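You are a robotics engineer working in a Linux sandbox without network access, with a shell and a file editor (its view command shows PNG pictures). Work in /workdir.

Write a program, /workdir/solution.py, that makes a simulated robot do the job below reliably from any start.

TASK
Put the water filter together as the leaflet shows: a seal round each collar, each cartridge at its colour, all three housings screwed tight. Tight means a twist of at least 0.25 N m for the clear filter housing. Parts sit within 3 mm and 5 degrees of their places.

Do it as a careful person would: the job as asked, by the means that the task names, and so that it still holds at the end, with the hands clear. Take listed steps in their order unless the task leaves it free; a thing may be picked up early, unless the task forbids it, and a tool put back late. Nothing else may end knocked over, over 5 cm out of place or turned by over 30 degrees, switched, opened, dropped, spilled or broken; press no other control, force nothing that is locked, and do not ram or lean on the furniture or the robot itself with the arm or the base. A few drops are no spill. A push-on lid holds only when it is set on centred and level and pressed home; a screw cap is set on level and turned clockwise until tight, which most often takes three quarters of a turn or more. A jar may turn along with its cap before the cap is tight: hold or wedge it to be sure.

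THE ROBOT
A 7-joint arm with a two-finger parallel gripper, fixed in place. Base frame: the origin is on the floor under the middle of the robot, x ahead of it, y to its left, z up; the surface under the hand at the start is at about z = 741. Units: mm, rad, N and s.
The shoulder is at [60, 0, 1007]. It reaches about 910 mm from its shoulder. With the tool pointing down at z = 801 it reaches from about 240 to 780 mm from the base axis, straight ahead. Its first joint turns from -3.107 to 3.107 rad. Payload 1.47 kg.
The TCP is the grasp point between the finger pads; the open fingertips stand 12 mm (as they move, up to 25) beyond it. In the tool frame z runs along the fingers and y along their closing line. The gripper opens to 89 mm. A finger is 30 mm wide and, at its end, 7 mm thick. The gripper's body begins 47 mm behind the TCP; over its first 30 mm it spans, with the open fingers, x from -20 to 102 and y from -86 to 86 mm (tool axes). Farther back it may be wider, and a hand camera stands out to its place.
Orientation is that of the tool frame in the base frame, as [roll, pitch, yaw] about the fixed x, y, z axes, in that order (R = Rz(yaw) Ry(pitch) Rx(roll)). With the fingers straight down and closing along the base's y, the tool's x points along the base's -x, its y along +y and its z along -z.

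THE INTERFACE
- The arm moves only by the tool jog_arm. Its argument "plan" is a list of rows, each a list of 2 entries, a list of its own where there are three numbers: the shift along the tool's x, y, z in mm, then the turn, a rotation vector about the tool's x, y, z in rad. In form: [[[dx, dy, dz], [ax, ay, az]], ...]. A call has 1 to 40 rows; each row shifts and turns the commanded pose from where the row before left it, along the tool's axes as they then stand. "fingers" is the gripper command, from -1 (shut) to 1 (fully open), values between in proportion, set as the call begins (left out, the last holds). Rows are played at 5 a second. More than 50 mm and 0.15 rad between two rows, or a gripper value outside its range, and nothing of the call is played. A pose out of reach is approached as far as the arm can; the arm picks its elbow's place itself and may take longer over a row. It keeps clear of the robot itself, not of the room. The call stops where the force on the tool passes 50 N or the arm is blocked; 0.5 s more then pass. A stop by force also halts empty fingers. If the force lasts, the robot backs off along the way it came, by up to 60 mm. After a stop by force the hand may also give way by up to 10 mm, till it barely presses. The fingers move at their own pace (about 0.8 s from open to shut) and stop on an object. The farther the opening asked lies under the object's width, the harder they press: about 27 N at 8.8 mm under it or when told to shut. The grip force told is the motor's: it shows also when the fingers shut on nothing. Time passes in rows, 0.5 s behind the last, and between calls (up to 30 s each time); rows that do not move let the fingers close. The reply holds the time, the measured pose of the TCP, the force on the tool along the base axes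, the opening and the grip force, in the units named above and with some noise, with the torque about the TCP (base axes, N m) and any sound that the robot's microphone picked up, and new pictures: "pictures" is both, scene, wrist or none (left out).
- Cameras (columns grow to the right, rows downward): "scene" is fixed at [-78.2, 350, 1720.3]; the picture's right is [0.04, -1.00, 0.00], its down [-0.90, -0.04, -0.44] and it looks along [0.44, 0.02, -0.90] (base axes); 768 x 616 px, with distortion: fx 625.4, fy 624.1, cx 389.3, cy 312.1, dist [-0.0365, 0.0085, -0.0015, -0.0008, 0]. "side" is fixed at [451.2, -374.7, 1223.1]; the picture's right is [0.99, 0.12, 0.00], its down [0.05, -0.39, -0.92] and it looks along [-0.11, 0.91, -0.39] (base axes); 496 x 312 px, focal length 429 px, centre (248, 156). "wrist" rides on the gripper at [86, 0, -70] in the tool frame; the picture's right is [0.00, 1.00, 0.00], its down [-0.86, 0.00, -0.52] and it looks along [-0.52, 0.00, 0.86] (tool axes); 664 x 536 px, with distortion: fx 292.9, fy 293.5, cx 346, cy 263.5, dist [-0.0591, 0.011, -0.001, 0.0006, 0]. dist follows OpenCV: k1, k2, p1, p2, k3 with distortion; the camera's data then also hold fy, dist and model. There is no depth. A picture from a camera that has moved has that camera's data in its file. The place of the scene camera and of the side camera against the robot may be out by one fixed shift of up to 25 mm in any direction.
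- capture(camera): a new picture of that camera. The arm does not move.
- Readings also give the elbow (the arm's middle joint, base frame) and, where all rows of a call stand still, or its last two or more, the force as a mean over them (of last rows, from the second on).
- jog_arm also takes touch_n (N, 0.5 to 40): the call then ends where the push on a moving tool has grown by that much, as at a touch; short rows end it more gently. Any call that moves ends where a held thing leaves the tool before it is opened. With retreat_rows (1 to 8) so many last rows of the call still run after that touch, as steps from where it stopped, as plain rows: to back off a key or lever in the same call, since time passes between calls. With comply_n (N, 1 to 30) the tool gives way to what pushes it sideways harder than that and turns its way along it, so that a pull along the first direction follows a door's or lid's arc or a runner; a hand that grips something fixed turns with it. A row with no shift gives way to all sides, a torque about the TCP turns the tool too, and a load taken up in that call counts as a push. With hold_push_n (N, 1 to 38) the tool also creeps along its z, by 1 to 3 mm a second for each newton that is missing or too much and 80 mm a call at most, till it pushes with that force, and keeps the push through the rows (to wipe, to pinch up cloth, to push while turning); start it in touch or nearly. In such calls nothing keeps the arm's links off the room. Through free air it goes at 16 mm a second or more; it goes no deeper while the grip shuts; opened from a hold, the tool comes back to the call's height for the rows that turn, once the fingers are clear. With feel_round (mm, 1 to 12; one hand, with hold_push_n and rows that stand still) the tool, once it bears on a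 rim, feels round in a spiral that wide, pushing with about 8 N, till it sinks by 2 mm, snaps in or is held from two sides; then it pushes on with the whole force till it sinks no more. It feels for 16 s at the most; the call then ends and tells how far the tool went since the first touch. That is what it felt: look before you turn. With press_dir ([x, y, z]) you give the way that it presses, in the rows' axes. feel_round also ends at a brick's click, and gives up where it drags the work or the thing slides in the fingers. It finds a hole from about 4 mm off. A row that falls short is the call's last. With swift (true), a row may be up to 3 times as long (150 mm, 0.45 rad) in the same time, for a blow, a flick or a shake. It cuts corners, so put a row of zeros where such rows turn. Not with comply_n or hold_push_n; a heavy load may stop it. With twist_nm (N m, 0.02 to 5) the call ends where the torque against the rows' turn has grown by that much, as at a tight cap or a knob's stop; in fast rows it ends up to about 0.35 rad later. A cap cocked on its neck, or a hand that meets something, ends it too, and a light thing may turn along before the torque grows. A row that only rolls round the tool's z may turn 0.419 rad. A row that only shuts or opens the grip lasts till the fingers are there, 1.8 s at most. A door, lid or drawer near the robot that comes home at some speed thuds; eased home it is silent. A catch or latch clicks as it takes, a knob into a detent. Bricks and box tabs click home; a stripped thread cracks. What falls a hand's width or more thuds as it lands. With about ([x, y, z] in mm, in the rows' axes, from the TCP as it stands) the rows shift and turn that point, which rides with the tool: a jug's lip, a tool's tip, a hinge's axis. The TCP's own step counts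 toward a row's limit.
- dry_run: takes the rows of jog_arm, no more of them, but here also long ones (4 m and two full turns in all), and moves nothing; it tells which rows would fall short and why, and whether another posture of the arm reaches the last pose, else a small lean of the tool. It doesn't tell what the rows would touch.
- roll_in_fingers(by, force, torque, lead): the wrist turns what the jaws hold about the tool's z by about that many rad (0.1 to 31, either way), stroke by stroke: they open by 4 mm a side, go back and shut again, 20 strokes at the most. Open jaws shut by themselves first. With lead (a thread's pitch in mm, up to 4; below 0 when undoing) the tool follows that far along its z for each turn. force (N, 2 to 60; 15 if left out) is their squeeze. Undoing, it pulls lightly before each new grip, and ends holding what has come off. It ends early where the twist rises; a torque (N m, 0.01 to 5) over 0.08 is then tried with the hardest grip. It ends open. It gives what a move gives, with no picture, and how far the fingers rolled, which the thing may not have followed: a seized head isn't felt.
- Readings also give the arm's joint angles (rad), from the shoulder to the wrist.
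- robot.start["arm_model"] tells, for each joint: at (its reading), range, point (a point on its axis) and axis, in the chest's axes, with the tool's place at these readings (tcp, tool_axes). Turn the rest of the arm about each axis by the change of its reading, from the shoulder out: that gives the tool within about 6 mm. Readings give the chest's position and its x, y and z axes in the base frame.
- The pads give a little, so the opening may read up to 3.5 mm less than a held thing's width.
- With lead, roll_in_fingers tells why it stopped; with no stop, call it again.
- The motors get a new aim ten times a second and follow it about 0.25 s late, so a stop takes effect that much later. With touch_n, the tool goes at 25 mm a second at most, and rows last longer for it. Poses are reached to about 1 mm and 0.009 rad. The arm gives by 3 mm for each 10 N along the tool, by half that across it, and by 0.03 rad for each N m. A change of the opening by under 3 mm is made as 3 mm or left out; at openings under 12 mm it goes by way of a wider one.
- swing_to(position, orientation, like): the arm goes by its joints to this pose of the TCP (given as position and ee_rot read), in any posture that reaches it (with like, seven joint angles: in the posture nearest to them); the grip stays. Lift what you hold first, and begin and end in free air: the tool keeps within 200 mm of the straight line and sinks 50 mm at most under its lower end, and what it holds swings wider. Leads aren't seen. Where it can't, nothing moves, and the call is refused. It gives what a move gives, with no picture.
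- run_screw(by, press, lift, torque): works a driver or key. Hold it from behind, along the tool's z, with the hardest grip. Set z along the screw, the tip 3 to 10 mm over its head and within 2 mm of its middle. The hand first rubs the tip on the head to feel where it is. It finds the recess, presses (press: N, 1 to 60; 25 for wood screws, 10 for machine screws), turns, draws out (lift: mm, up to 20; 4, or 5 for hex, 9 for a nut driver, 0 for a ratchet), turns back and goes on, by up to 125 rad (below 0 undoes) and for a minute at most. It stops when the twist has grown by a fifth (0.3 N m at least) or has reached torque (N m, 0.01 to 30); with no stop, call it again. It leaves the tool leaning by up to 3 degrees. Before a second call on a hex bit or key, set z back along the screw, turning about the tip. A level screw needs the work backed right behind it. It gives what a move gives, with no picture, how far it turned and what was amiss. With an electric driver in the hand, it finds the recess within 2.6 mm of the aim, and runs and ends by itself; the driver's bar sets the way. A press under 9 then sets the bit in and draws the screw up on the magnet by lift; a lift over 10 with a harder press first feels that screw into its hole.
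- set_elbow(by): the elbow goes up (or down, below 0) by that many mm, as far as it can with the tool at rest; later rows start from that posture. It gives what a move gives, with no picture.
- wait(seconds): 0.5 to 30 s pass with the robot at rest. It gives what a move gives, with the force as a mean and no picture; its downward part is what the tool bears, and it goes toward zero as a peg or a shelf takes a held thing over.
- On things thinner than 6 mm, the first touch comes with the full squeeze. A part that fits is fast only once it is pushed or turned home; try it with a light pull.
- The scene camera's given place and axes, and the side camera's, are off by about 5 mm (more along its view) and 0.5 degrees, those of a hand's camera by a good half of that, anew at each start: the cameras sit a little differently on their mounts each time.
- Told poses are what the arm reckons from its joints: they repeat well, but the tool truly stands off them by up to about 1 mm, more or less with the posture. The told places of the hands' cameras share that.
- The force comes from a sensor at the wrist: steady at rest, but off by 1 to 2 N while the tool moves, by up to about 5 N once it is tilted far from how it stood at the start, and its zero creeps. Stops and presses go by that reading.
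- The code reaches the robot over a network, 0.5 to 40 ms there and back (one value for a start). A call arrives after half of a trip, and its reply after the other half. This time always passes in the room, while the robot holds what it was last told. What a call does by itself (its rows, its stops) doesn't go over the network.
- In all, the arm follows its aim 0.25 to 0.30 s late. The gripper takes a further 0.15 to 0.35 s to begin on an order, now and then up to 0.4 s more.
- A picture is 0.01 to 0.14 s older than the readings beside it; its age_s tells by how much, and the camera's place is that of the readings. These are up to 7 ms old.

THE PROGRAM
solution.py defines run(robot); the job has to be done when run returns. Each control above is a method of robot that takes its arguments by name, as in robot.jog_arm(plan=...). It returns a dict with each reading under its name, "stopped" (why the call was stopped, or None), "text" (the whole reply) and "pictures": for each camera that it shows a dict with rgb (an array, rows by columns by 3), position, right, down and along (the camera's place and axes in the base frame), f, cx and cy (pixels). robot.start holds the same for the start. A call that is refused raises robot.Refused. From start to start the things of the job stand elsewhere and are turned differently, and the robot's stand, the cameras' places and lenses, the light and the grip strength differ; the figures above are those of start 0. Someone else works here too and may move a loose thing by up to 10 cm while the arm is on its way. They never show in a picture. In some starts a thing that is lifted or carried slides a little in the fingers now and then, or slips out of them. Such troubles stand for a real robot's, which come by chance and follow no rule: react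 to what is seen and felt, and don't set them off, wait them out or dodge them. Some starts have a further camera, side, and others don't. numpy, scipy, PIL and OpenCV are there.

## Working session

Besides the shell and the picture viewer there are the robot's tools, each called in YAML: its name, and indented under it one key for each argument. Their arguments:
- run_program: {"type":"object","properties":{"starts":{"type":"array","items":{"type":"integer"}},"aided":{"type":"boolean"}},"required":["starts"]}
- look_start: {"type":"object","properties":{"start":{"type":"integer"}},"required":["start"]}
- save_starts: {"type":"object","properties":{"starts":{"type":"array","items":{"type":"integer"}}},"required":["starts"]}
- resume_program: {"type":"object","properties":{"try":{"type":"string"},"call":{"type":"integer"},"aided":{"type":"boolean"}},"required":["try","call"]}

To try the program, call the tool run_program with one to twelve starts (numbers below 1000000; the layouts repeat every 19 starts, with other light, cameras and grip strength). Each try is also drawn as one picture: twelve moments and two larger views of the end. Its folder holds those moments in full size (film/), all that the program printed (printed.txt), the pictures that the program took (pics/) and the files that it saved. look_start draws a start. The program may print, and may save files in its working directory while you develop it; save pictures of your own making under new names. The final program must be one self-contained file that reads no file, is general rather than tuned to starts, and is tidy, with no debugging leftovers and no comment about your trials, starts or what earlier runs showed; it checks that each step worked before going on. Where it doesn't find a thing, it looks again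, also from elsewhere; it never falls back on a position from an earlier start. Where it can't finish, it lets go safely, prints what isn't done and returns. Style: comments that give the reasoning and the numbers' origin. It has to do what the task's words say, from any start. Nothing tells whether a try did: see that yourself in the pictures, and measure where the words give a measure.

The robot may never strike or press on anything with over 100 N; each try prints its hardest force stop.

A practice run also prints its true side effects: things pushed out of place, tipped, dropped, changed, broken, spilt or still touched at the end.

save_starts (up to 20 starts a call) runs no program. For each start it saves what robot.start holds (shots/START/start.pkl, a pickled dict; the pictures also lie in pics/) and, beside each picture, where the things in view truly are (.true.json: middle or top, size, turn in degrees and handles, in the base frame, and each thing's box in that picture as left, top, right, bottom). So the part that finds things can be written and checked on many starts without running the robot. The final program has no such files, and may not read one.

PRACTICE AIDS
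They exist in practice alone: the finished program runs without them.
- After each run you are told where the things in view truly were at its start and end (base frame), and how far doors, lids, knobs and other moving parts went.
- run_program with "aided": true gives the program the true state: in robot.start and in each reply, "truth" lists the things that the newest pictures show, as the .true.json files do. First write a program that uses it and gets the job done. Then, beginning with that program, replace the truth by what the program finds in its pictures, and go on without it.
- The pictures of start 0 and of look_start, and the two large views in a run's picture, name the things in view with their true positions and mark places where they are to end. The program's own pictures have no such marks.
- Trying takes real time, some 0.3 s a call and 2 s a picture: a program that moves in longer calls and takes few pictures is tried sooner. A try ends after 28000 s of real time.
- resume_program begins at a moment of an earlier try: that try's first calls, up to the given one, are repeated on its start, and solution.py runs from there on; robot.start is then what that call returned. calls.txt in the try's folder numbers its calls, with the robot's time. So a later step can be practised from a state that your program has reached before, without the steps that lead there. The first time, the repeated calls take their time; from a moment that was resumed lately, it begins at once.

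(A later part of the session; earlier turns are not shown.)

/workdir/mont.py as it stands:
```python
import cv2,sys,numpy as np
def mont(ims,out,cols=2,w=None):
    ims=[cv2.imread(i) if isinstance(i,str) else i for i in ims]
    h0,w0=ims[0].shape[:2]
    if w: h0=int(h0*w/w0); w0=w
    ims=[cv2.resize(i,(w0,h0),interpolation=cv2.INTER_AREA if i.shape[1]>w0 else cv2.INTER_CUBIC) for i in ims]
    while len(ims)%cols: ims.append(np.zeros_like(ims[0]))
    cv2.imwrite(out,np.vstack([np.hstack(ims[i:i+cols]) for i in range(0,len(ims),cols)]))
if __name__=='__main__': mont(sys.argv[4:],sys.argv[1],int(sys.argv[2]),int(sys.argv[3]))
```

```bash
cd /workdir && sed -n 420,600p src/e_job.py; cat src/z_log.py; cat dev.py
```

```text
    def fit_cartridge(self, collar):
        arm = self.arm
        self.fetch(COLOURS[collar])
        opening = 2 * CARTRIDGE_RADIUS + 15
        R = self.upright_tool(turns(36))
        p = self.base.collar(collar, DECK) - R @ arm.held.foot
        self.carry_to_collar([(p + 55 * UP, R), (p, R), (p - 50 * R[:, :, 2], R)], np.zeros(36), opening)
        arm.move(arm.aim[0], self.upright_tool(0.0))
        # It slides over the spigot without force; 7 mm under the collar's rim, it can only be inside.
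        self.lower_onto(collar, SPIGOT_TOP + 10, COLLAR_TOP - 7, depth=18)
        arm.release(opening)
        arm.move(arm.aim[0] - 50 * arm.R[:, 2], step=10)

    def fit_housing(self, collar):
        if (collar, 'housing') in self.fitted:
            self.take_cap_again(collar)
        else:
            self.set_housing_on(collar)
        self.screw(collar)

    def set_housing_on(self, collar):
        arm = self.arm
        self.fetch('housing')
        # The mouth has to pass over the cartridge. If the arm does not reach that high so far out,
        # the housing goes on leaning towards the robot, for which its bore leaves 11 mm of play.
        top = DECK + CARTRIDGE_LENGTH
        angle, lean = combinations(turns(24), np.radians([0, 3, 6]))
        upright = self.upright_tool(angle)
        leaning = rotation(np.cross(arm.outward(self.base.collar(collar)), UP), lean) @ upright
        stations = [(self.base.collar(collar, height) - R @ arm.held.foot, R)
                    for height, R in [(top + 22, leaning), (SPIGOT_TOP + 5, upright)]]
        # Beginning with the last joint far back leaves it most of a turn for the first stroke.
        cost = 10 * lean + 0.3 * arm.kinematics.solve(*stations[1])[0][:, 6]
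        R = upright[self.carry_to_collar(stations, cost, CAP_OPENING)]
        self.lower_onto(collar, top + 10, top - 10, depth=5)
        low = self.base.collar(collar, SPIGOT_TOP + 5)
        if arm.feel(low - R @ arm.held.foot, R, step=5):
            raise Trouble('the housing caught on the cartridge')
        arm.trim(arm.held.foot, low)
        if not arm.feel(arm.aim[0] - 28 * UP, force=5, step=1.5):
            raise Trouble('the housing did not meet the collar')
        self.fitted[collar, 'housing'] = arm.held.moved(*arm.pose)
        arm.held = None

    def take_cap_again(self, collar):
        housing = self.fitted[collar, 'housing']
        p, R = self.cap_grasps(housing)
        way = self.arm.go_best([(p + 40 * UP, R), (p, R)], np.zeros(6), CAP_OPENING, self.things(housing), [housing])
        if way is None:
            raise Trouble('the housing on the collar is out of reach')
        self.arm.set_opening(CAP_OPENING)
        self.grip_cap(p[way])

    def grip_cap(self, p):
        """Go down over the hexagon of a housing that stands on its collar, and shut on it."""
        arm = self.arm
        arm.trim(np.zeros(3), level(p) + UP * arm.p[2])
        arm.feel(arm.aim[0] + UP * (p[2] - arm.p[2]), step=3)
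        arm.set_opening(0)
        if abs(arm.opening - CAP_FLATS) > 6.5:
            raise Trouble('the fingers missed the hexagon')

    def screw(self, collar):
        """Turn the gripped housing clockwise, stroke by stroke, until the wrist feels it tight.

        The thread has a pitch of 3 mm, so it takes about 2.7 turns down to the seal. A stroke goes
        as far as the last joint does; a light push lets the hand follow the thread.
        """
        arm = self.arm
        step = 0.14
        for _ in range(8):
            rows = int(np.clip((arm.kinematics.high[6] - 0.3 - arm.q[6]) / step, 1, 40))
            stopped = arm.jog([[[0, 0, 0], [0, 0, step]]] * rows, hold_push_n=5, twist_nm=0.3)
            tight = stopped and self.tighten()
            arm.release(CAP_OPENING)
            arm.aim = arm.pose
            height = min(arm.p[2] - self.table.z, THREAD_START + 3 + CAP_GRIP)
            p, angle = self.base.collar(collar, height), bearing(arm.R[:, 0])
            if tight:
                self.tight.add(collar)
                return arm.move(p + 30 * UP, step=10)
            # Come back, clear of the shoulder, by a whole number of the hexagon's sides.
            back = np.pi / 3 * int((arm.q[6] - arm.kinematics.low[6] - 0.2) / (np.pi / 3))
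            if arm.play([(p + 8 * UP, pointing_down(angle + back * share)) for share in np.linspace(0, 1, 40)]):
                raise Trouble('the hand was stopped while it turned back')
            self.grip_cap(p)
        raise Trouble('the housing does not get tight')

    def tighten(self):
        """Turn on in small steps until the twist, read at rest, shows the housing tight.

        The wrist gives 0.03 rad for each N m, so a step adds 0.2 N m at the most.
        """
        for _ in range(25):
            if self.arm.reply['torque'][2] > TIGHT:
                return True
            self.arm.jog([[[0, 0, 0], [0, 0, 0.006]], STILL])
        return False

    # The whole ---------------------------------------------------------------------------------
    def recover(self):
        """Get the hand empty and clear after a step that failed."""
        arm = self.arm
        arm.aim = arm.pose
        if arm.held:
            part = arm.held.moved(*arm.pose)
            collar, offset = self.base.nearest_collar(part.foot)
            # A housing that is already over its cartridge cannot fall: it is simply let go.
            if not (part.kind == 'housing' and norm(offset) < 8 and part.foot[2] < self.table.z + CARTRIDGE_LENGTH):
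                with suppress(Trouble):
                    arm.move(arm.p + 20 * UP, step=10)
                    return self.set_down(upright=not part.lying)
        with suppress(Trouble):
            if arm.held:
                arm.feel(level(arm.p) + UP * self.table.z, step=3)
        arm.release(min(FULL_OPENING, arm.opening + 16))
        with suppress(Trouble):
            arm.feel(arm.aim[0] - 60 * arm.R[:, 2], force=10, step=5)

    def is_done(self, collar, kind):
        return (collar, kind) in self.fitted and (kind != 'housing' or collar in self.tight)

    def complete(self, collar, kind, fit_part):
        """Fit one part and look at the result, again and again if need be. Returns whether it sits."""
        for _ in range(7):
            if self.is_done(collar, kind):
                break
            try:
                if abs(self.arm.q[2]) > 0.9:
                    self.rise()
                fit_part(collar)
            except (Trouble, self.robot.Refused) as trouble:
                print(f'Collar {collar + 1}, {name_of(kind)}: {trouble}.')
                self.recover()
            with suppress(Trouble):
                part = self.inspect(collar, kind)
                if part and (collar, kind) not in self.fitted:
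                    print(f'Collar {collar + 1}: the {part.name} does not sit right.')
                    self.arm.lost = part
        return self.is_done(collar, kind)

    def steps(self):
        """The leaflet's order: all seals, then all cartridges, then all housings."""
        return [(collar, kind, fit_part)
                for kinds, fit_part in [(['seal'] * 3, self.fit_seal), (COLOURS, self.fit_cartridge),
                                        (['housing'] * 3, self.fit_housing)]
                for collar, kind in enumerate(kinds)]

    def run(self):
        try:
            self.find_base()
            self.survey()
            for step in self.steps():
                if not self.complete(*step):
                    break
        except (Trouble, self.robot.Refused) as trouble:
            print(f'Giving up: {trouble}.')
            self.recover()
        with suppress(Trouble):
            self.rise()
        missing = [f'{name_of(kind)} on collar {collar + 1}' for collar, kind, _ in self.steps()
                   if not self.is_done(collar, kind)]
        print('Not done: ' + ', '.join(missing) + '.' if missing else 'The filter is put together and tight.')


def run(robot):
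    Job(robot).run()


# ======== development overlay: logging ========
import pickle, sys, time, traceback
np.set_printoptions(precision=1, suppress=True, linewidth=200)
LOG = []
_pic = Job.picture
def _picture(self):
    rep = self.robot.capture(camera='wrist')
    v = View(rep['pictures']['wrist'], self.mount, self.white, self.base, holding=self.arm.held is not None); v.truth = rep.get('truth'); v.n = len(LOG)
    f = sys._getframe(1); names = []
    while f: names.append(f.f_code.co_name); f = f.f_back
    pic = dict(rep['pictures']['wrist']); pic['rgb'] = cv2.imencode('.png', pic['rgb'])[1]
    h = self.arm.held
    LOG.append(dict(pic=pic, truth=v.truth, by=names[:6], pose=self.arm.pose, opening=self.arm.opening, t=self.arm.reply['time'], mount=self.mount,
                    base=self.base and (self.base.centre, self.base.angle), held=h and (h.kind, h.centre, h.axis), fitted=list(self.fitted),
                    leaflet=self.leaflet and dict(self.leaflet.__dict__), loose=[dict(p.__dict__) for p in self.loose]))
    TRACE.append(f'PIC {v.n} {names[:4]}')
    return v
Job.picture = _picture
TRACE = []
_jog = Arm.jog
def _jog2(self, rows, **o):
    s = _jog(self, rows, **o); r = self.reply
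    f = sys._getframe(1); names = []
    while f and len(names) < 5: names.append(f.f_code.co_name); f = f.f_back
    TRACE.append(f"{r['time']} {'<'.join(names)} n{len(rows)} {o} p{self.p} e{self.p-self.aim[0]} F{r['ft_force']} T{r['torque'][2]} w{r['grip_width']} q{self.q} {r.get('sound') or ''} {(s or '')[:90]}")
    if r.get('sound'): print('SOUND', r['time'], r['sound'])
    return s
Arm.jog = _jog2
_print = print
def print(*a):
    TRACE.append('>> ' + ' '.join(map(str, a))); _print(f'[{len(LOG)}]', *a)
_ti = Trouble.__init__
def _tinit(self, *a): _ti(self, *a); TRACE.append(f'!! {a}')
Trouble.__init__ = _tinit
_sih = spot_in_hand
def spot_in_hand(view, part, p, R):
    g = _sih(view, part, p, R)
    t = view.truth and min(view.truth, key=lambda t: norm(t['centre'] - part.centre))
    m = f"hand {part.kind} seen {g.centre - part.centre} tilt {np.degrees(g.tilt):.0f} true {t and (t['centre'] - part.centre, t['tilt'])}"
    print(m) if norm(g.centre - part.centre) > 2.5 or (t and norm(t['centre'] - part.centre) > 2.5) else TRACE.append(m)
    return g
_ins = Job.inspect
def _inspect(self, collar, kind):
    p = _ins(self, collar, kind)
    TRACE.append(f"inspect {collar} {kind} {p and (p.centre - self.base.seated(collar, kind).centre, round(np.degrees(p.tilt)), round(p.score, 2))}")
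    if not p: print('inspect: none', collar, kind)
    return p
Job.inspect = _inspect
_tg = Job.tighten
TQ = []
def _tighten(self):
    r = _tg(self); TQ.append(self.arm.reply['torque'][2]); return r
Job.tighten = _tighten
_run = run
def run(robot):
    t = time.process_time()
    try: _run(robot)
    except Exception: print(traceback.format_exc())
    pickle.dump(LOG, open('log.pkl', 'wb')); open('trace.txt', 'w').write('\n'.join(TRACE))
    print('twists', TQ)
import pickle,glob,cv2,numpy as np,os,sys,time
np.set_printoptions(precision=2,suppress=True,linewidth=200)
for f in sorted(glob.glob('/workdir/src/[a-e]_*.py')): exec(compile(open(f).read(),f,'exec'))
from mont import mont
def log(run):
    L=pickle.load(open(f'/workdir/runs/{run}/log.pkl','rb'))
    if L[-1]['base']: L[0]['white']=white_of([view(L,0),view(L,1)],Base(*L[-1]['base']))
    return L
def view(L,n,mount=None):
    e=L[n];p=dict(e['pic']);p['rgb']=cv2.imdecode(p['rgb'],1)
    v=View(p,L[-1]['mount'] if mount is None else mount,L[0].get('white',np.ones(3)));v.base=L[-1]['base'] and Base(*(e['base'] or L[-1]['base']));v.truth=e['truth'];v.e=e;v.n=n;return v
def bgr(v):
    im=np.ascontiguousarray(cv2.imdecode(v.e['pic']['rgb'],1)[...,::-1]);cv2.putText(im,str(v.n),(5,22),0,.8,(0,255,255),2);return im
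if __name__=='__main__':
    ims=[]
    for a in sys.argv[3:]:
        if 'start' in a: L=log(a)
        else: ims.append(bgr(view(L,int(a))))
    mont(ims,'v/a.png',int(sys.argv[1]),int(sys.argv[2]))
```

```bash
cd /workdir && cat src/c_view.py
```

```text
# ---------------------------------------------------------------------------------------------
# Pictures
# ---------------------------------------------------------------------------------------------
def sample(image, uv):
    """The image's values at any array of pixel positions."""
    flat = uv.reshape(-1, 2).astype(np.float32)
    rows = np.resize(flat, (len(flat) // 1000 + 1, 1000, 2))    # remap wants a picture-like map
    values = cv2.remap(image, rows, None, cv2.INTER_LINEAR, borderMode=cv2.BORDER_REPLICATE)
    return values.reshape(-1, *image.shape[2:])[:len(flat)].reshape(*uv.shape[:-1], *image.shape[2:])


def plane_grid(centre, half, step):
    """A square of points on the level plane through a centre."""
    x, y = np.meshgrid(*[np.arange(-half, half + step / 2, step)] * 2)
    return centre + np.dstack([x, y, np.zeros_like(x)])


class View:
    """A picture of the hand camera with its geometry."""

    def __init__(self, picture, mount, white, base=None, holding=False):
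        self.rgb = cv2.GaussianBlur((picture['rgb'] / white).astype(np.float32), (0, 0), 0.6)
        red, green, blue = np.moveaxis(self.rgb, 2, 0)
        self.grey = self.rgb.mean(axis=2)
        self.bright = np.percentile(self.grey[:len(self.grey) // 2], 80)    # about that of the table
        # These three hardly change with the light. The added grey keeps the grain of dark places down.
        self.shade = np.log(self.grey + 10)
        self.blueness = (blue - red) / (self.grey + 30)
        self.redness = (red - 2 * green + blue) / (self.grey + 30)     # about nil for wood
        self.told_p = np.array(picture['position'], dtype=float)
        self.told_R = np.column_stack([picture['right'], picture['down'], picture['along']])
        self.focal = np.array([picture['f'], picture.get('fy', picture['f'])])
        self.middle = np.array([picture['cx'], picture['cy']])
        self.dist = np.array(picture.get('dist', np.zeros(5)), dtype=float)
        # The open fingers reach up to 0.16 focal lengths under the picture's centre, the gripper's
        # body to 0.66. A held part is seen between the fingers.
        self.last_row = self.middle[1] + (0.66 if holding else 0.16) * self.focal[1]
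        self.base = base
        self.set_mount(mount)

    def set_mount(self, mount):
        """Correct the told place by how the camera truly sits: shift and turn in its own axes."""
        self.p = self.told_p + self.told_R @ mount[:3]
        self.R = self.told_R @ rotation(mount[3:])

    def project(self, points):
        local = (points - self.p) @ self.R
        depth = np.maximum(local[..., 2], 1.0)
        x, y = local[..., 0] / depth, local[..., 1] / depth
        k1, k2, p1, p2, k3 = self.dist
        r2 = np.minimum(x * x + y * y, 4.0)
        radial = 1 + r2 * (k1 + r2 * (k2 + r2 * k3))
        return np.stack([x * radial + 2 * p1 * x * y + p2 * (r2 + 2 * x * x),
                         y * radial + 2 * p2 * x * y + p1 * (r2 + 2 * y * y)], axis=-1) * self.focal + self.middle

    def rays(self, uv):
        flat = cv2.undistortPoints(((uv - self.middle) / self.focal).reshape(-1, 1, 2), np.eye(3), self.dist)
        return unit(np.column_stack([flat[:, 0], np.ones(len(flat))]) @ self.R.T).reshape(*uv.shape[:-1], 3)

    def on_level(self, uv, z):
        """Where the pixels' rays meet the level plane at height z."""
        rays = self.rays(uv)
        return self.p + rays * (z - self.p[2]) / np.minimum(rays[..., 2:], -0.05)

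    def shows(self, points, border=4):
        """Whether points lie in the part of the picture that the hand leaves free."""
        u, v = np.moveaxis(self.project(points), -1, 0)
        return (u > border) & (u < self.grey.shape[1] - border) & (v > border) & (v < self.last_row - border)


# ---------------------------------------------------------------------------------------------
# Finding the filter base, and calibrating the camera on it
# ---------------------------------------------------------------------------------------------
def ring_kernel(step, *bands):
    """A filter made of rings (inner radius, outer radius, weight), each averaged over its area."""
    half = np.ceil(max(outer for _, outer, _ in bands) / step) * step
    radius = norm(plane_grid(np.zeros(3), half, step))
    masks = [((radius >= inner) & (radius < outer), weight) for inner, outer, weight in bands]
    return sum(mask * weight / mask.sum() for mask, weight in masks)


def peaks(response, least, count, apart):
    """The highest local maxima of a map that are over `least`, as index pairs."""
    tops = (response > least) & (response >= cv2.dilate(response, np.ones((2 * apart + 1,) * 2)))
    return sorted(map(tuple, np.argwhere(tops)), key=lambda peak: -response[peak])[:count]


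def filtered(views, channel, grid, kernel):
    """A filter's response on a level plane: the least of the views, so only what is at that height counts."""
    return np.min([cv2.filter2D(sample(getattr(view, channel), view.project(grid)), -1, kernel) * view.shows(grid)
                   for view in views], axis=0)


def seen_at(views, channel, points):
    """The median of a channel over some points."""
    return np.median(np.concatenate([sample(getattr(view, channel), view.project(points)) for view in views]), axis=0)


def spot_base(views, middle):
    """The filter base by its three collars: grey wells in a white deck, evenly spaced on a line."""
    grid = plane_grid(middle + UP * (DECK + COLLAR_TOP) / 2, 400, 2)
    response = filtered(views, 'shade', grid, ring_kernel(2, (9, 19, -1), (27, 36, 1)))
    wells = [(grid[peak], response[peak]) for peak in peaks(response, 0.12, 30, 8)]
    rows = [(min(a[1], b[1], c[1]), Base(level(b[0]) + UP * middle[2], bearing(c[0] - a[0])))
            for a, b, c in product(wells, repeat=3)
            if abs(norm(c[0] - a[0]) - 2 * COLLAR_PITCH) < 12 and norm(a[0] + c[0] - 2 * b[0]) < 10]

    def deck_shade(base, stretch):
        x, y = combinations(stretch, [-40, -25, -10, 42])
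        return seen_at(views, 'shade', base.centre + np.column_stack([x, y, np.full_like(x, DECK)]) @ base.axes.T)

    if not rows:
        raise Trouble('the filter base is not in view')
    # Each row is there both ways round. Only at the tap's end does the deck go on beyond 140 mm.
    return max(rows, key=lambda row: row[0] + 2 * deck_shade(row[1], [-120, -42, 42, 120])
               + deck_shade(row[1], [146, 151, 156]))[1]


def white_of(views, base):
    """The camera's colour cast, from the white deck."""
    x, y = combinations([-122, -42, 42, 125], [-15, 0, 15, 40])
    colour = seen_at(views, 'rgb', base.centre + np.column_stack([x, y, np.full_like(x, DECK)]) @ base.axes.T)
    return colour / colour.mean()


def spigot_pixel(view, guess, reach):
    """The middle of a spigot's dark bore (3.75 mm radius, in a bright rim to 5.5 mm), or None."""
    if not view.shows(guess, 8):
        return None
    grid = plane_grid(guess, reach + 6, 0.25)
    patch = sample(view.grey, view.project(grid))
    response = cv2.filter2D(patch, -1, ring_kernel(0.25, (0, 3.3, -1), (4.2, 5.5, 1)))
    response[norm(grid - guess) > reach] = 0
    peak = np.unravel_index(response.argmax(), response.shape)
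    if response[peak] < 0.25 * np.percentile(patch, 95):
        return None
    weight = np.maximum(response - 0.8 * response[peak], 0) * (norm(grid - grid[peak]) < 3)
    return view.project(np.tensordot(weight, grid, 2) / weight.sum())


def calibrate(views, base, mount, reach):
    """Fit the camera's mount and the base's pose to the spigots in views from all round."""
    seen = [(view, index, spigot_pixel(view, base.collar(index, SPIGOT_TOP), reach))
            for view in views for index in range(3)]
    seen = [sighting for sighting in seen if sighting[2] is not None]
    if len(seen) < 5:
        raise Trouble('the spigots of the filter base are not to be seen')

    def misfit(x):
        for view in views:
            view.set_mount(x[4:])
        errors = [view.project(Base(x[:3], x[3]).collar(index, SPIGOT_TOP)) - uv for view, index, uv in seen]
        # A bore is found to half a pixel; the mount is told to about 3 mm and 0.3 degrees.
        return np.r_[np.ravel(errors) / 0.5, x[4:7] / 3, x[7:] / np.radians(0.3)]

    x = least_squares(misfit, np.r_[base.centre, base.angle, mount], loss='soft_l1', x_scale='jac').x
    if np.median(abs(misfit(x)[:-6])) > 2:
        raise Trouble('the spigots do not fit the filter base')
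    return Base(x[:3], x[3]), x[4:]


def spot_leaflet(views, table_z):
    """The leaflet, as the leaning plane in which the print seen in several views lies; or None."""
    sift, points = cv2.SIFT_create(), [np.zeros((0, 3))]
    features = [(view, *sift.detectAndCompute(np.clip(view.grey, 0, 255).astype(np.uint8), None)) for view in views]
    for index, (view_a, keys_a, codes_a) in enumerate(features):
        for view_b, keys_b, codes_b in features[:index]:
            matches = cv2.BFMatcher(crossCheck=True).match(codes_a, codes_b)
            a = view_a.rays(np.array([keys_a[match.queryIdx].pt for match in matches]))
            b = view_b.rays(np.array([keys_b[match.trainIdx].pt for match in matches]))
            normal, between = np.cross(a, b), view_b.p - view_a.p
            depth = dot(np.cross(between, b), normal) / np.maximum(dot(normal, normal), 1e-9)
            good = (abs(unit(normal) @ between) < 3) & (norm(normal) > 0.15) & (depth > 100) & (depth < 800)
            points.append((view_a.p + a * depth[:, None])[good])
    points = np.vstack(points) - UP * table_z
    points = points[(points[:, 2] > 20) & (points[:, 2] < LEAFLET_TOP)]
    if len(points) < 15:
        return None
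    # Slid down the slope to the table, the leaflet's points all come to lie on its front edge.
    angles = turns(180)
    fronts = heading(angles) @ points.T - points[:, 2] * np.tan(LEAFLET_LEAN)
    votes = np.array([(abs(front[:, None] - front) < 6).sum(axis=1) for front in fronts])
    best, seed = np.unravel_index(votes.argmax(), votes.shape)
    on_sheet = points[abs(fronts[best] - fronts[best, seed]) < 6]
    if len(on_sheet) < 15 or np.ptp(on_sheet[:, 2]) < 80:
        return None
    sideways = heading(angles[best] + np.pi / 2)
    left, right = np.percentile(on_sheet @ sideways, [2, 98])
    # Whatever of its width was not seen may be on either side.
    return Leaflet(fronts[best, seed] * heading(angles[best]) + (left + right) / 2 * sideways + UP * table_z,
                   angles[best], max(LEAFLET_WIDTH, 2 * LEAFLET_WIDTH - 30 - (right - left)))
```

```bash
cd /workdir && cat src/d_parts.py; cat t3.py
```

```text
# ---------------------------------------------------------------------------------------------
# Finding the parts: colour filters propose a pose, and the part's outline is fitted to the edges
# ---------------------------------------------------------------------------------------------
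def prism_edges(part, eye, radius, low, high, sides=24, with_face=False):
    """Points and directions along the outline of a prism round the part's axis, seen from `eye`.

    With `with_face`, all the rim of an end that is turned to the eye counts as well.
    """
    a, b = across_axis(part.axis)
    angle = (turns(sides) + part.corner)[:, None]
    corners = radius * (np.cos(angle) * a + np.sin(angle) * b)
    edges = np.roll(corners, -1, axis=0) - corners
    eye = eye - part.centre
    facing = dot(eye - corners, corners + edges / 2) > 0
    points, directions = [], []
    for height, end_facing in [(low, eye @ part.axis < low), (high, eye @ part.axis > high)]:
        rim = (facing != end_facing) | (end_facing and with_face)
        for share in ([0.2, 0.4, 0.6, 0.8] if sides == 6 else [0.5]):
            points += list(corners[rim] + share * edges[rim] + height * part.axis)
            directions += list(unit(edges[rim]))
    for corner, height in product(corners[facing != np.roll(facing, 1)], np.arange(low + 4, high - 2, 6)):
        points.append(corner + height * part.axis)
        directions.append(part.axis)
    return part.centre + np.reshape(points, (-1, 3)), np.reshape(directions, (-1, 3))


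def circle(centre, axis, radius, count):
    a, b = across_axis(axis)
    angle = turns(count)[:, None]
    return centre + radius * (np.cos(angle) * a + np.sin(angle) * b), np.cos(angle) * b - np.sin(angle) * a


def behind_disc(points, eye, centre, axis, radius):
    """Whether a disc hides points from the eye."""
    share = ((centre - points) @ axis) / ((eye - points) @ axis + 1e-9)
    return (share > 0) & (share < 1) & (norm(points + share[:, None] * (eye - points) - centre) < radius)


def outline(view, part):
    """Points and directions along those lines of a part that the view should show."""
    half, eye = part.length / 2, view.p
    if part.kind == 'seal':
        points, directions = circle(part.centre, part.axis, SEAL_RADIUS, 48)
        hidden = np.any([behind_disc(points, eye, view.base.collar(index, COLLAR_TOP), UP, COLLAR_RADIUS + 1.5)
                         for index in range(3)], axis=0)
    elif part.kind == 'deck':
        sides = [(x, y, 0, 1, 0, 0) for x in np.linspace(*DECK_ENDS, 20)[1:-1] for y in (-DECK_HALF_WIDTH, DECK_HALF_WIDTH)]
        ends = [(x, y, 0, 0, 1, 0) for x in DECK_ENDS for y in np.linspace(-45, 45, 14)]
        points, directions = np.reshape(sides + ends, (-1, 2, 3)).transpose(1, 0, 2) @ rotation(UP, part.corner).T
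        points, hidden = points + part.centre, np.False_
    elif part.kind == 'housing':
        shoulder = half - CAP_HEIGHT    # it is rounded off over 4 mm
        points, directions = map(np.vstack, zip(prism_edges(part, eye, part.radius, -half, shoulder - 4),
                                                prism_edges(part, eye, CAP_RADIUS, shoulder, half, sides=6)))
        hidden = behind_disc(points, eye, part.centre + (shoulder - 1) * part.axis, part.axis, part.radius - 2)
    else:
        pieces = [prism_edges(part, eye, part.radius, -half, half, with_face=True)]
        pieces += [circle(end, part.axis, BORE_RADIUS, 14) for end in (part.top, part.foot)
                   if unit(eye - end) @ unit(end - part.centre) > 0.3]
        points, directions = map(np.vstack, zip(*pieces))
        hidden = np.False_
    visible = view.shows(points) & ~hidden
    return points[visible], directions[visible]


def edge_strength(step, grey):
    """A step in colour, as a multiple of what grain gives at this brightness.

    A change of hue counts threefold, as that is most of what there is to see of a clear housing.
    """
    lighter = step.mean(axis=-1)
    return np.hypot(lighter, 3 * norm(step - lighter[..., None])) / (4 + 0.03 * grey)


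def nearest_edges(view, part, window):
    """For points on the outline: their normals in the picture, how far along these an edge lies,
    and how clear that edge is.

    For a seal it is the crest of its red line, not an edge. The window is in pixels.
    """
    points, directions = outline(view, part)
    uv = view.project(points)
    along = unit(view.project(points + directions) - uv)
    normals = along[:, ::-1] * [1, -1]
    offsets = np.arange(-window - 0.5, window + 0.6, 0.25)

    def profile(image, shift):
        at = uv[:, None] + (offsets + shift)[..., None] * normals[:, None]
        return sum(sample(image, at + side * along[:, None]) for side in (-2, -1, 0, 1, 2)) / 5

    if part.kind == 'seal':
        cord = SEAL_CORD * view.focal[0] / norm(points - view.p)[:, None]
        middle = np.mean([profile(view.redness, share * cord) for share in (-0.4, -0.2, 0, 0.2, 0.4)], axis=0)
        flanks = (profile(view.redness, 1.5 + 0.6 * cord) + profile(view.redness, -1.5 - 0.6 * cord)) / 2
        strength = (middle - flanks) / 0.12
    else:
        strength = edge_strength(profile(view.rgb, 1) - profile(view.rgb, -1), profile(view.grey, 0))
    crest = np.zeros_like(strength, dtype=bool)
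    crest[:, 1:-1] = (strength[:, 1:-1] >= np.maximum(strength[:, 2:], strength[:, :-2])) & (strength[:, 1:-1] > 1)
    merit = crest * np.sqrt(abs(strength)) * np.exp(-(offsets / window) ** 2)
    best = merit.max(axis=1)
    return points, normals, np.where(best > 0, offsets[merit.argmax(axis=1)], np.inf), np.minimum(best, 3) ** 2 / 4


def fit(views, part, shifts, twists, pivot=None, windows=(6, 4, 3, 2)):
    """Move a part so that its outline lies on the edges in the views, and score the result.

    `shifts` and `twists` are the ways in which it may move, each as long as is likely.
    """
    shifts, twists = np.reshape(shifts, (-1, 3)), np.reshape(twists, (-1, 3))
    pivot = part.centre if pivot is None else pivot
    total = np.zeros(len(shifts) + len(twists))
    for window in windows:
        rows, misses, trust = [], [], []
        for view in views:
            points, normals, miss, clearness = nearest_edges(view, part, window)
            found = np.isfinite(miss)
            points, normals = points[found], normals[found]
            motions = [*shifts, *(np.cross(twist, points - pivot) for twist in twists)]
            rows.append(np.column_stack([dot(view.project(points + motion / 100) - view.project(points), normals) * 100
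                                         for motion in motions]))
            misses.append(miss[found])
            trust.append(clearness[found])
        rows, misses, trust = map(np.concatenate, (rows, misses, trust))
        change = np.zeros_like(total)
        for _ in range(5):
            weight = trust / (1 + ((misses - rows @ change) / (0.3 * window)) ** 2)
            change = np.linalg.solve(rows.T * weight @ rows + np.eye(len(total)), rows.T * weight @ misses - total)
        total += change
        R = rotation(change[len(shifts):] @ twists)
        a, b = across_axis(part.axis)
        corner = R @ (np.cos(part.corner) * a + np.sin(part.corner) * b)
        part = part.moved(pivot - R @ pivot + change[:len(shifts)] @ shifts, R)
        a, b = across_axis(part.axis)
        part.corner = np.arctan2(corner @ b, corner @ a)
    return replace(part, score=support(views, part))


def support(views, part):
    """The share of the outline that has an edge on it, in the view that bears it out least."""
    shares = []
    for view in views:
        near = max(1.0, view.focal[0] / norm(part.centre - view.p))   # a pixel, or a millimetre
        misses = nearest_edges(view, part, 2 * near)[2]
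        shares.append(np.sum(abs(misses) <= near) / max(len(misses), 16))
    return min(shares)


def fit_resting(views, part, windows=(6, 4, 3, 2)):
    """Fit a part that rests on something. Its height and tilt are only told by two views."""
    a, b = across_axis(part.axis)
    shifts, twists = [[15, 0, 0], [0, 15, 0]], [0.3 * UP]
    if len(views) > 1 and (part.lying or part.kind == 'seal'):
        shifts.append(3 * UP)
        twists += [0.03 * a] if part.lying else [0.15 * a, 0.15 * b]
    part = fit(views, part, shifts, twists, windows=windows)
    if part.kind == 'housing':
        twists.append(0.3 * part.axis)
        part = max((fit(views, replace(part, corner=part.corner + turn), shifts, twists, windows=windows[-3:])
                    for turn in np.radians([0, 20, 40])), key=lambda fitted: fitted.score)
    return part


def cartridge_colour(views, part):
    """Which cartridge this is, by the colour of its upper face; None if it is none of them."""
    if part.lying:
        face = part.centre + np.linspace(-45, 45, 12)[:, None] * part.axis + 10 * UP
    else:
        face = circle(part.top, part.axis, 14, 12)[0]
    red, green, blue = seen_at(views, 'rgb', face) / np.mean([view.bright for view in views])
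    if red > 1.55 * green and green > 1.4 * blue:
        return 'orange'
    if max(red, green, blue) < 0.42:
        return 'black'
    if min(red, green, blue) > 0.8 and abs(red - blue) < 0.15:
        return 'white'
    return None


def bar_kernel(step, angle, length, width):
    """A filter for a bar that is turned by an angle, against the band round it."""
    x, y, _ = np.moveaxis(plane_grid(np.zeros(3), np.ceil(0.7 * length / step) * step, step) @ rotation(UP, angle), 2, 0)
    distance = outside_by(abs(x) - length / 2, abs(y) - width / 2)
    inside, around = distance < -3, (distance > 3) & (distance < 12)
    return inside / inside.sum() - around / around.sum()


def propose_seals(views, grid, step):
    kernel = ring_kernel(step, (17, 22, -0.5), (24.5, 29.5, 1), (32, 37, -0.5))
    for height in (0, REST_TOP, 25, DECK, COLLAR_TOP):
        plane = grid + UP * (height + SEAL_CORD / 2)
        for peak in peaks(filtered(views, 'redness', plane, kernel), 0.1, 5, 6):
            yield Part('seal', plane[peak], UP)


def propose_standing_cartridges(views, grid, step):
    """The dark bore in the top face."""
    plane = grid + UP * CARTRIDGE_LENGTH
    for peak in peaks(filtered(views, 'shade', plane, ring_kernel(step, (0, 7, -1), (11, 17.5, 1))), 0.12, 14, 5):
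        part = Part('white', plane[peak] - UP * CARTRIDGE_LENGTH / 2, UP)
        if cartridge_colour(views, part):
            yield part


def propose_lying_cartridges(views, grid, step, colour):
    channel, sign = {'white': ('shade', 1), 'black': ('shade', -1), 'orange': ('blueness', -1)}[colour]
    angles = turns(36)[:18]
    for height in (0, DECK + 10):
        plane = grid + UP * (height + CARTRIDGE_RADIUS)
        responses = np.array([filtered(views, channel, plane,
                                       sign * bar_kernel(step, angle, CARTRIDGE_LENGTH, 2 * CARTRIDGE_RADIUS))
                              for angle in angles])
        for peak in peaks(responses.max(axis=0), 0.06, 8, 8):
            part = Part(colour, plane[peak], heading(angles[responses[:, peak[0], peak[1]].argmax()]))
            if cartridge_colour(views, part) == colour:
                yield part


def housing_tint(views, part):
    """How much bluer a lying housing's body is than the table beside it."""
    along, aside = combinations(np.linspace(-60, 35, 8), [-17, 0, 17, -40, 40])
    points = part.centre + along[:, None] * part.axis + aside[:, None] * across_axis(part.axis)[0]
    tint = np.mean([np.clip(sample(view.blueness, view.project(points)), -0.05, 0.25) for view in views], axis=0)
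    return tint[abs(aside) < 30].mean() - tint[abs(aside) > 30].mean()


def propose_housings(views, grid, step):
    """The blue cap, and for a lying housing the direction in which its bluish body goes."""
    kernel = ring_kernel(step, (0, 10, 1), (26, 36, -1))
    to_cap = (HOUSING_LENGTH - CAP_HEIGHT) / 2
    plane = grid + UP * (HOUSING_LENGTH - CAP_HEIGHT / 2)
    for peak in peaks(filtered(views, 'blueness', plane, ring_kernel(step, (0, 19, 1), (24, 34, -1))), 0.25, 4, 8):
        yield Part('housing', plane[peak] - UP * to_cap, UP)
    plane = grid + UP * HOUSING_RADIUS
    for peak in peaks(filtered(views, 'blueness', plane, kernel), 0.18, 6, 7):
        parts = [Part('housing', plane[peak] - axis * to_cap, axis) for axis in heading(turns(60))]
        part = max(parts, key=lambda part: housing_tint(views, part))
        if housing_tint(views, part) > 0.02:
            yield part


def spot_parts(views, middle, colours):
    """The parts on the table round a point of it. Cartridges of the colours given may also lie."""
    step = 2.5
    grid = plane_grid(middle, 400, step)
    found = []

    def consider(proposals, least=0.45):
        for part in sorted((fit_resting(views, part) for part in proposals), key=lambda part: -part.score):
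            if part.score < least or views[0].base.distance(part.surface()).min() < -6:
                continue
            if part.kind in COLOURS:
                part.kind = cartridge_colour(views, part)
            taken = any(other.kind == part.kind and (part.kind in COLOURS or norm(other.centre - part.centre) < 25)
                        for other in found)
            if part.kind and not taken:
                found.append(part)

    consider(propose_seals(views, grid, step))
    consider(propose_standing_cartridges(views, grid, step))
    consider(propose_housings(views, grid, step))
    for colour in colours:
        if not any(part.kind == colour for part in found):
            consider(propose_lying_cartridges(views, grid[::2, ::2], 2 * step, colour), least=0.66)
    return found


def spot_on_collar(views, seated):
    """A part that is at or somewhat above its seat, as it is seen; None if it is not there."""
    twists = {'seal': 0.2 * np.eye(3)[:2], 'housing': [0.3 * UP]}.get(seated.kind, 0.03 * np.eye(3)[:2])
    corners = np.radians([0, 20, 40]) if seated.kind == 'housing' else [0]
    part = max((fit(views, replace(seated, centre=seated.centre + rise * UP, corner=corner), 5 * np.eye(3), twists)
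                for rise, corner in product([0, 8, 20], corners)), key=lambda fitted: fitted.score)
    if part.kind == 'housing':
        right_colour = seen_at(views, 'blueness', circle(part.top, UP, 10, 8)[0]) > 0.3
    else:
        right_colour = part.kind == 'seal' or cartridge_colour(views, part) == part.kind
    return part if right_colour and part.score > 0.35 else None


def spot_moved_base(views, base):
    """Where the filter base stands if its deck is no longer where it was; None if it still is."""
    def fit_deck(centre, angle):
        return fit(views, Part('deck', centre, UP, angle), 15 * np.eye(3)[:2], [0.1 * UP], windows=(10, 6, 4, 3, 2))

    deck = fit_deck(base.collar(1, DECK), base.angle)
    if deck.score < 0.45:
        grid = plane_grid(base.collar(1, DECK), 330, 5)
        for angle in base.angle + np.radians(np.arange(-88, 89, 8)):
            response = filtered(views, 'shade', grid, bar_kernel(5, angle, np.ptp(DECK_ENDS), 2 * DECK_HALF_WIDTH))
            others = [fit_deck(grid[peak] - heading(angle) * np.mean(DECK_ENDS), angle) for peak in peaks(response, 0, 2, 4)]
            deck = max([deck, *others], key=lambda fitted: fitted.score)
    moved = Base(deck.centre - UP * DECK, deck.corner)
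    shift = max(norm(moved.collar(index) - base.collar(index)) for index in range(3))
    stayed = support(views, Part('deck', base.collar(1, DECK), UP, base.angle))
    return moved if shift > 3 and deck.score > max(0.45, stayed + 0.15) else None


def spot_in_hand(view, part, p, R):
    """The held part as it is seen, given where the grasp put it and the tool's pose.

    Its weight may have slid it straight down. Between flat fingers it can also shift and swing in
    their plane, but one picture tells that less well, so it has to be clearly the better fit.
    """
    def best_fit(swings, shifts, twists):
        guesses = [part.moved(-p, np.eye(3)).moved(p - slide * UP, rotation(R[:, 1], swing))
                   for slide, swing in product([0, 5, 10, 15], swings)]
        return max((fit([view], guess, shifts, twists, pivot=p, windows=(10, 6, 4, 3)) for guess in guesses),
                   key=lambda fitted: fitted.score - 0.01 * norm(fitted.foot - part.foot))

    slid = best_fit([0], np.diag([0.2, 0.2, 4]), [])
    sideways = [0.1 * R[:, 0]] if part.kind == 'seal' else []
    swung = best_fit([0, -0.08, 0.08], [3 * R[:, 0], R[:, 1], 4 * R[:, 2]], [0.06 * R[:, 1], *sideways])
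    if swung.score > max(0.6, slid.score + 0.15):
        return swung
    return replace(part, centre=level(part.centre) + UP * slid.centre[2]) if slid.score > 0.5 else part


class Clutter:
    """A map of where the table is bare. What is neither bare nor a known part may be anything."""

    STEP, HALF = 3.0, 750.0
    HEIGHT = 85.0           # taken for all such things: that of a dish with a lid

    def __init__(self, centre):
        self.grid = plane_grid(centre, self.HALF, self.STEP)
        self.busy = np.ones(self.grid.shape[:2], dtype=bool)
        self.room = np.zeros(self.busy.shape, dtype=np.float32)

    def update(self, views, parts):
        """Bare table shows no edges. What a part hides stays on the map as it was."""
        seen, edges = np.zeros((2, *self.busy.shape), dtype=bool)
        for view in views:
            hidden = np.zeros_like(view.grey)
            for part in parts:
                if view.shows(part.surface(), -30).any():
                    cv2.fillConvexPoly(hidden, cv2.convexHull(view.project(part.surface()).astype(np.int32)), 1)
            uv = view.project(self.grid)
            shown = view.shows(self.grid) & (sample(cv2.dilate(hidden, np.ones((11, 11))), uv) == 0)
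            colour = cv2.GaussianBlur(sample(view.rgb, uv), (0, 0), 0.8)
            strength = np.hypot(*[edge_strength(2 * step, colour.mean(axis=2)) for step in np.gradient(colour, axis=(0, 1))])
            seen |= shown
            edges |= shown & (strength > 1.1)
        self.busy[seen] = edges[seen]
        for part in parts:
            if part.lying:
                self.busy[part.distance(self.grid + UP * part.radius) < 16] = False
        self.room = cv2.distanceTransform((~self.busy).astype(np.uint8), cv2.DIST_L2, 3) * self.STEP

    def room_at(self, points):
        return sample(self.room, (points[..., :2] - self.grid[0, 0, :2]) / self.STEP)

    def distance(self, points):
        """Never under 2 mm: the planner shuns such places, but goes there if it has to."""
        return np.maximum(2, outside_by(self.room_at(points), points[..., 2] - self.grid[0, 0, 2] - self.HEIGHT))


from t2 import *
def crop(v,p,size=480,over=True):
    uv=v.project(p.surface());c=(uv.max(0)+uv.min(0))/2;h=np.ptp(uv,axis=0).max()/2+8;k=size/2/h
    im=cv2.warpAffine(bgr(v),np.array([[k,0,size/2-k*c[0]],[0,k,size/2-k*c[1]]]),(size,size),flags=cv2.INTER_CUBIC)
    if over:
        P,N,m,_=nearest_edges(v,p,2)
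        for u,mm in zip(v.project(P),m): cv2.circle(im,tuple(np.int32(((u-c)*k+size/2)*16)),24,(0,255,0) if abs(mm)<=1 else (0,0,255),-1,cv2.LINE_AA,4)
    cv2.putText(im,f'{v.n} {p.kind} {p.score:.2f}',(5,20),0,.6,(0,255,255),2)
    return im
def mid(v,B): return level(v.on_level(np.array([346.,178]),B.centre[2]+40))+UP*B.centre[2]
if __name__=='__main__':
    L=log('016_start13');B=Base(*L[-1]['base']);ims=[]
    print([(i,e['by'][0]) for i,e in enumerate(L) if e['by'][0]!='view_of'])
    vs=[view(L,51),view(L,52)];F=[p for p in spot_parts(vs,mid(vs[0],B)) if p.kind=='housing']
    ims+=[crop(v,p) for p in F for v in vs]
    v=view(L,53);p=min(F,key=lambda p:norm(p.centre-v.e['pose'][0]));ims+=[crop(v,p,over=False),crop(v,fit_resting([v],p))]
    vs=[view(L,54),view(L,55)];F=[p for p in spot_parts(vs,mid(vs[0],B)) if p.kind=='housing' and not p.lying]
    ims+=[crop(v,F[0]) for v in vs];v=view(L,56);ims+=[crop(v,F[0],over=False),crop(v,fit_resting([v],F[0]))]
    vs=[view(L,33),view(L,34)];F=[p for p in spot_parts(vs,mid(vs[0],B)) if p.kind=='seal'];ims+=[crop(v,F[0]) for v in vs]
    mont(ims,'v/a.png',4)
```

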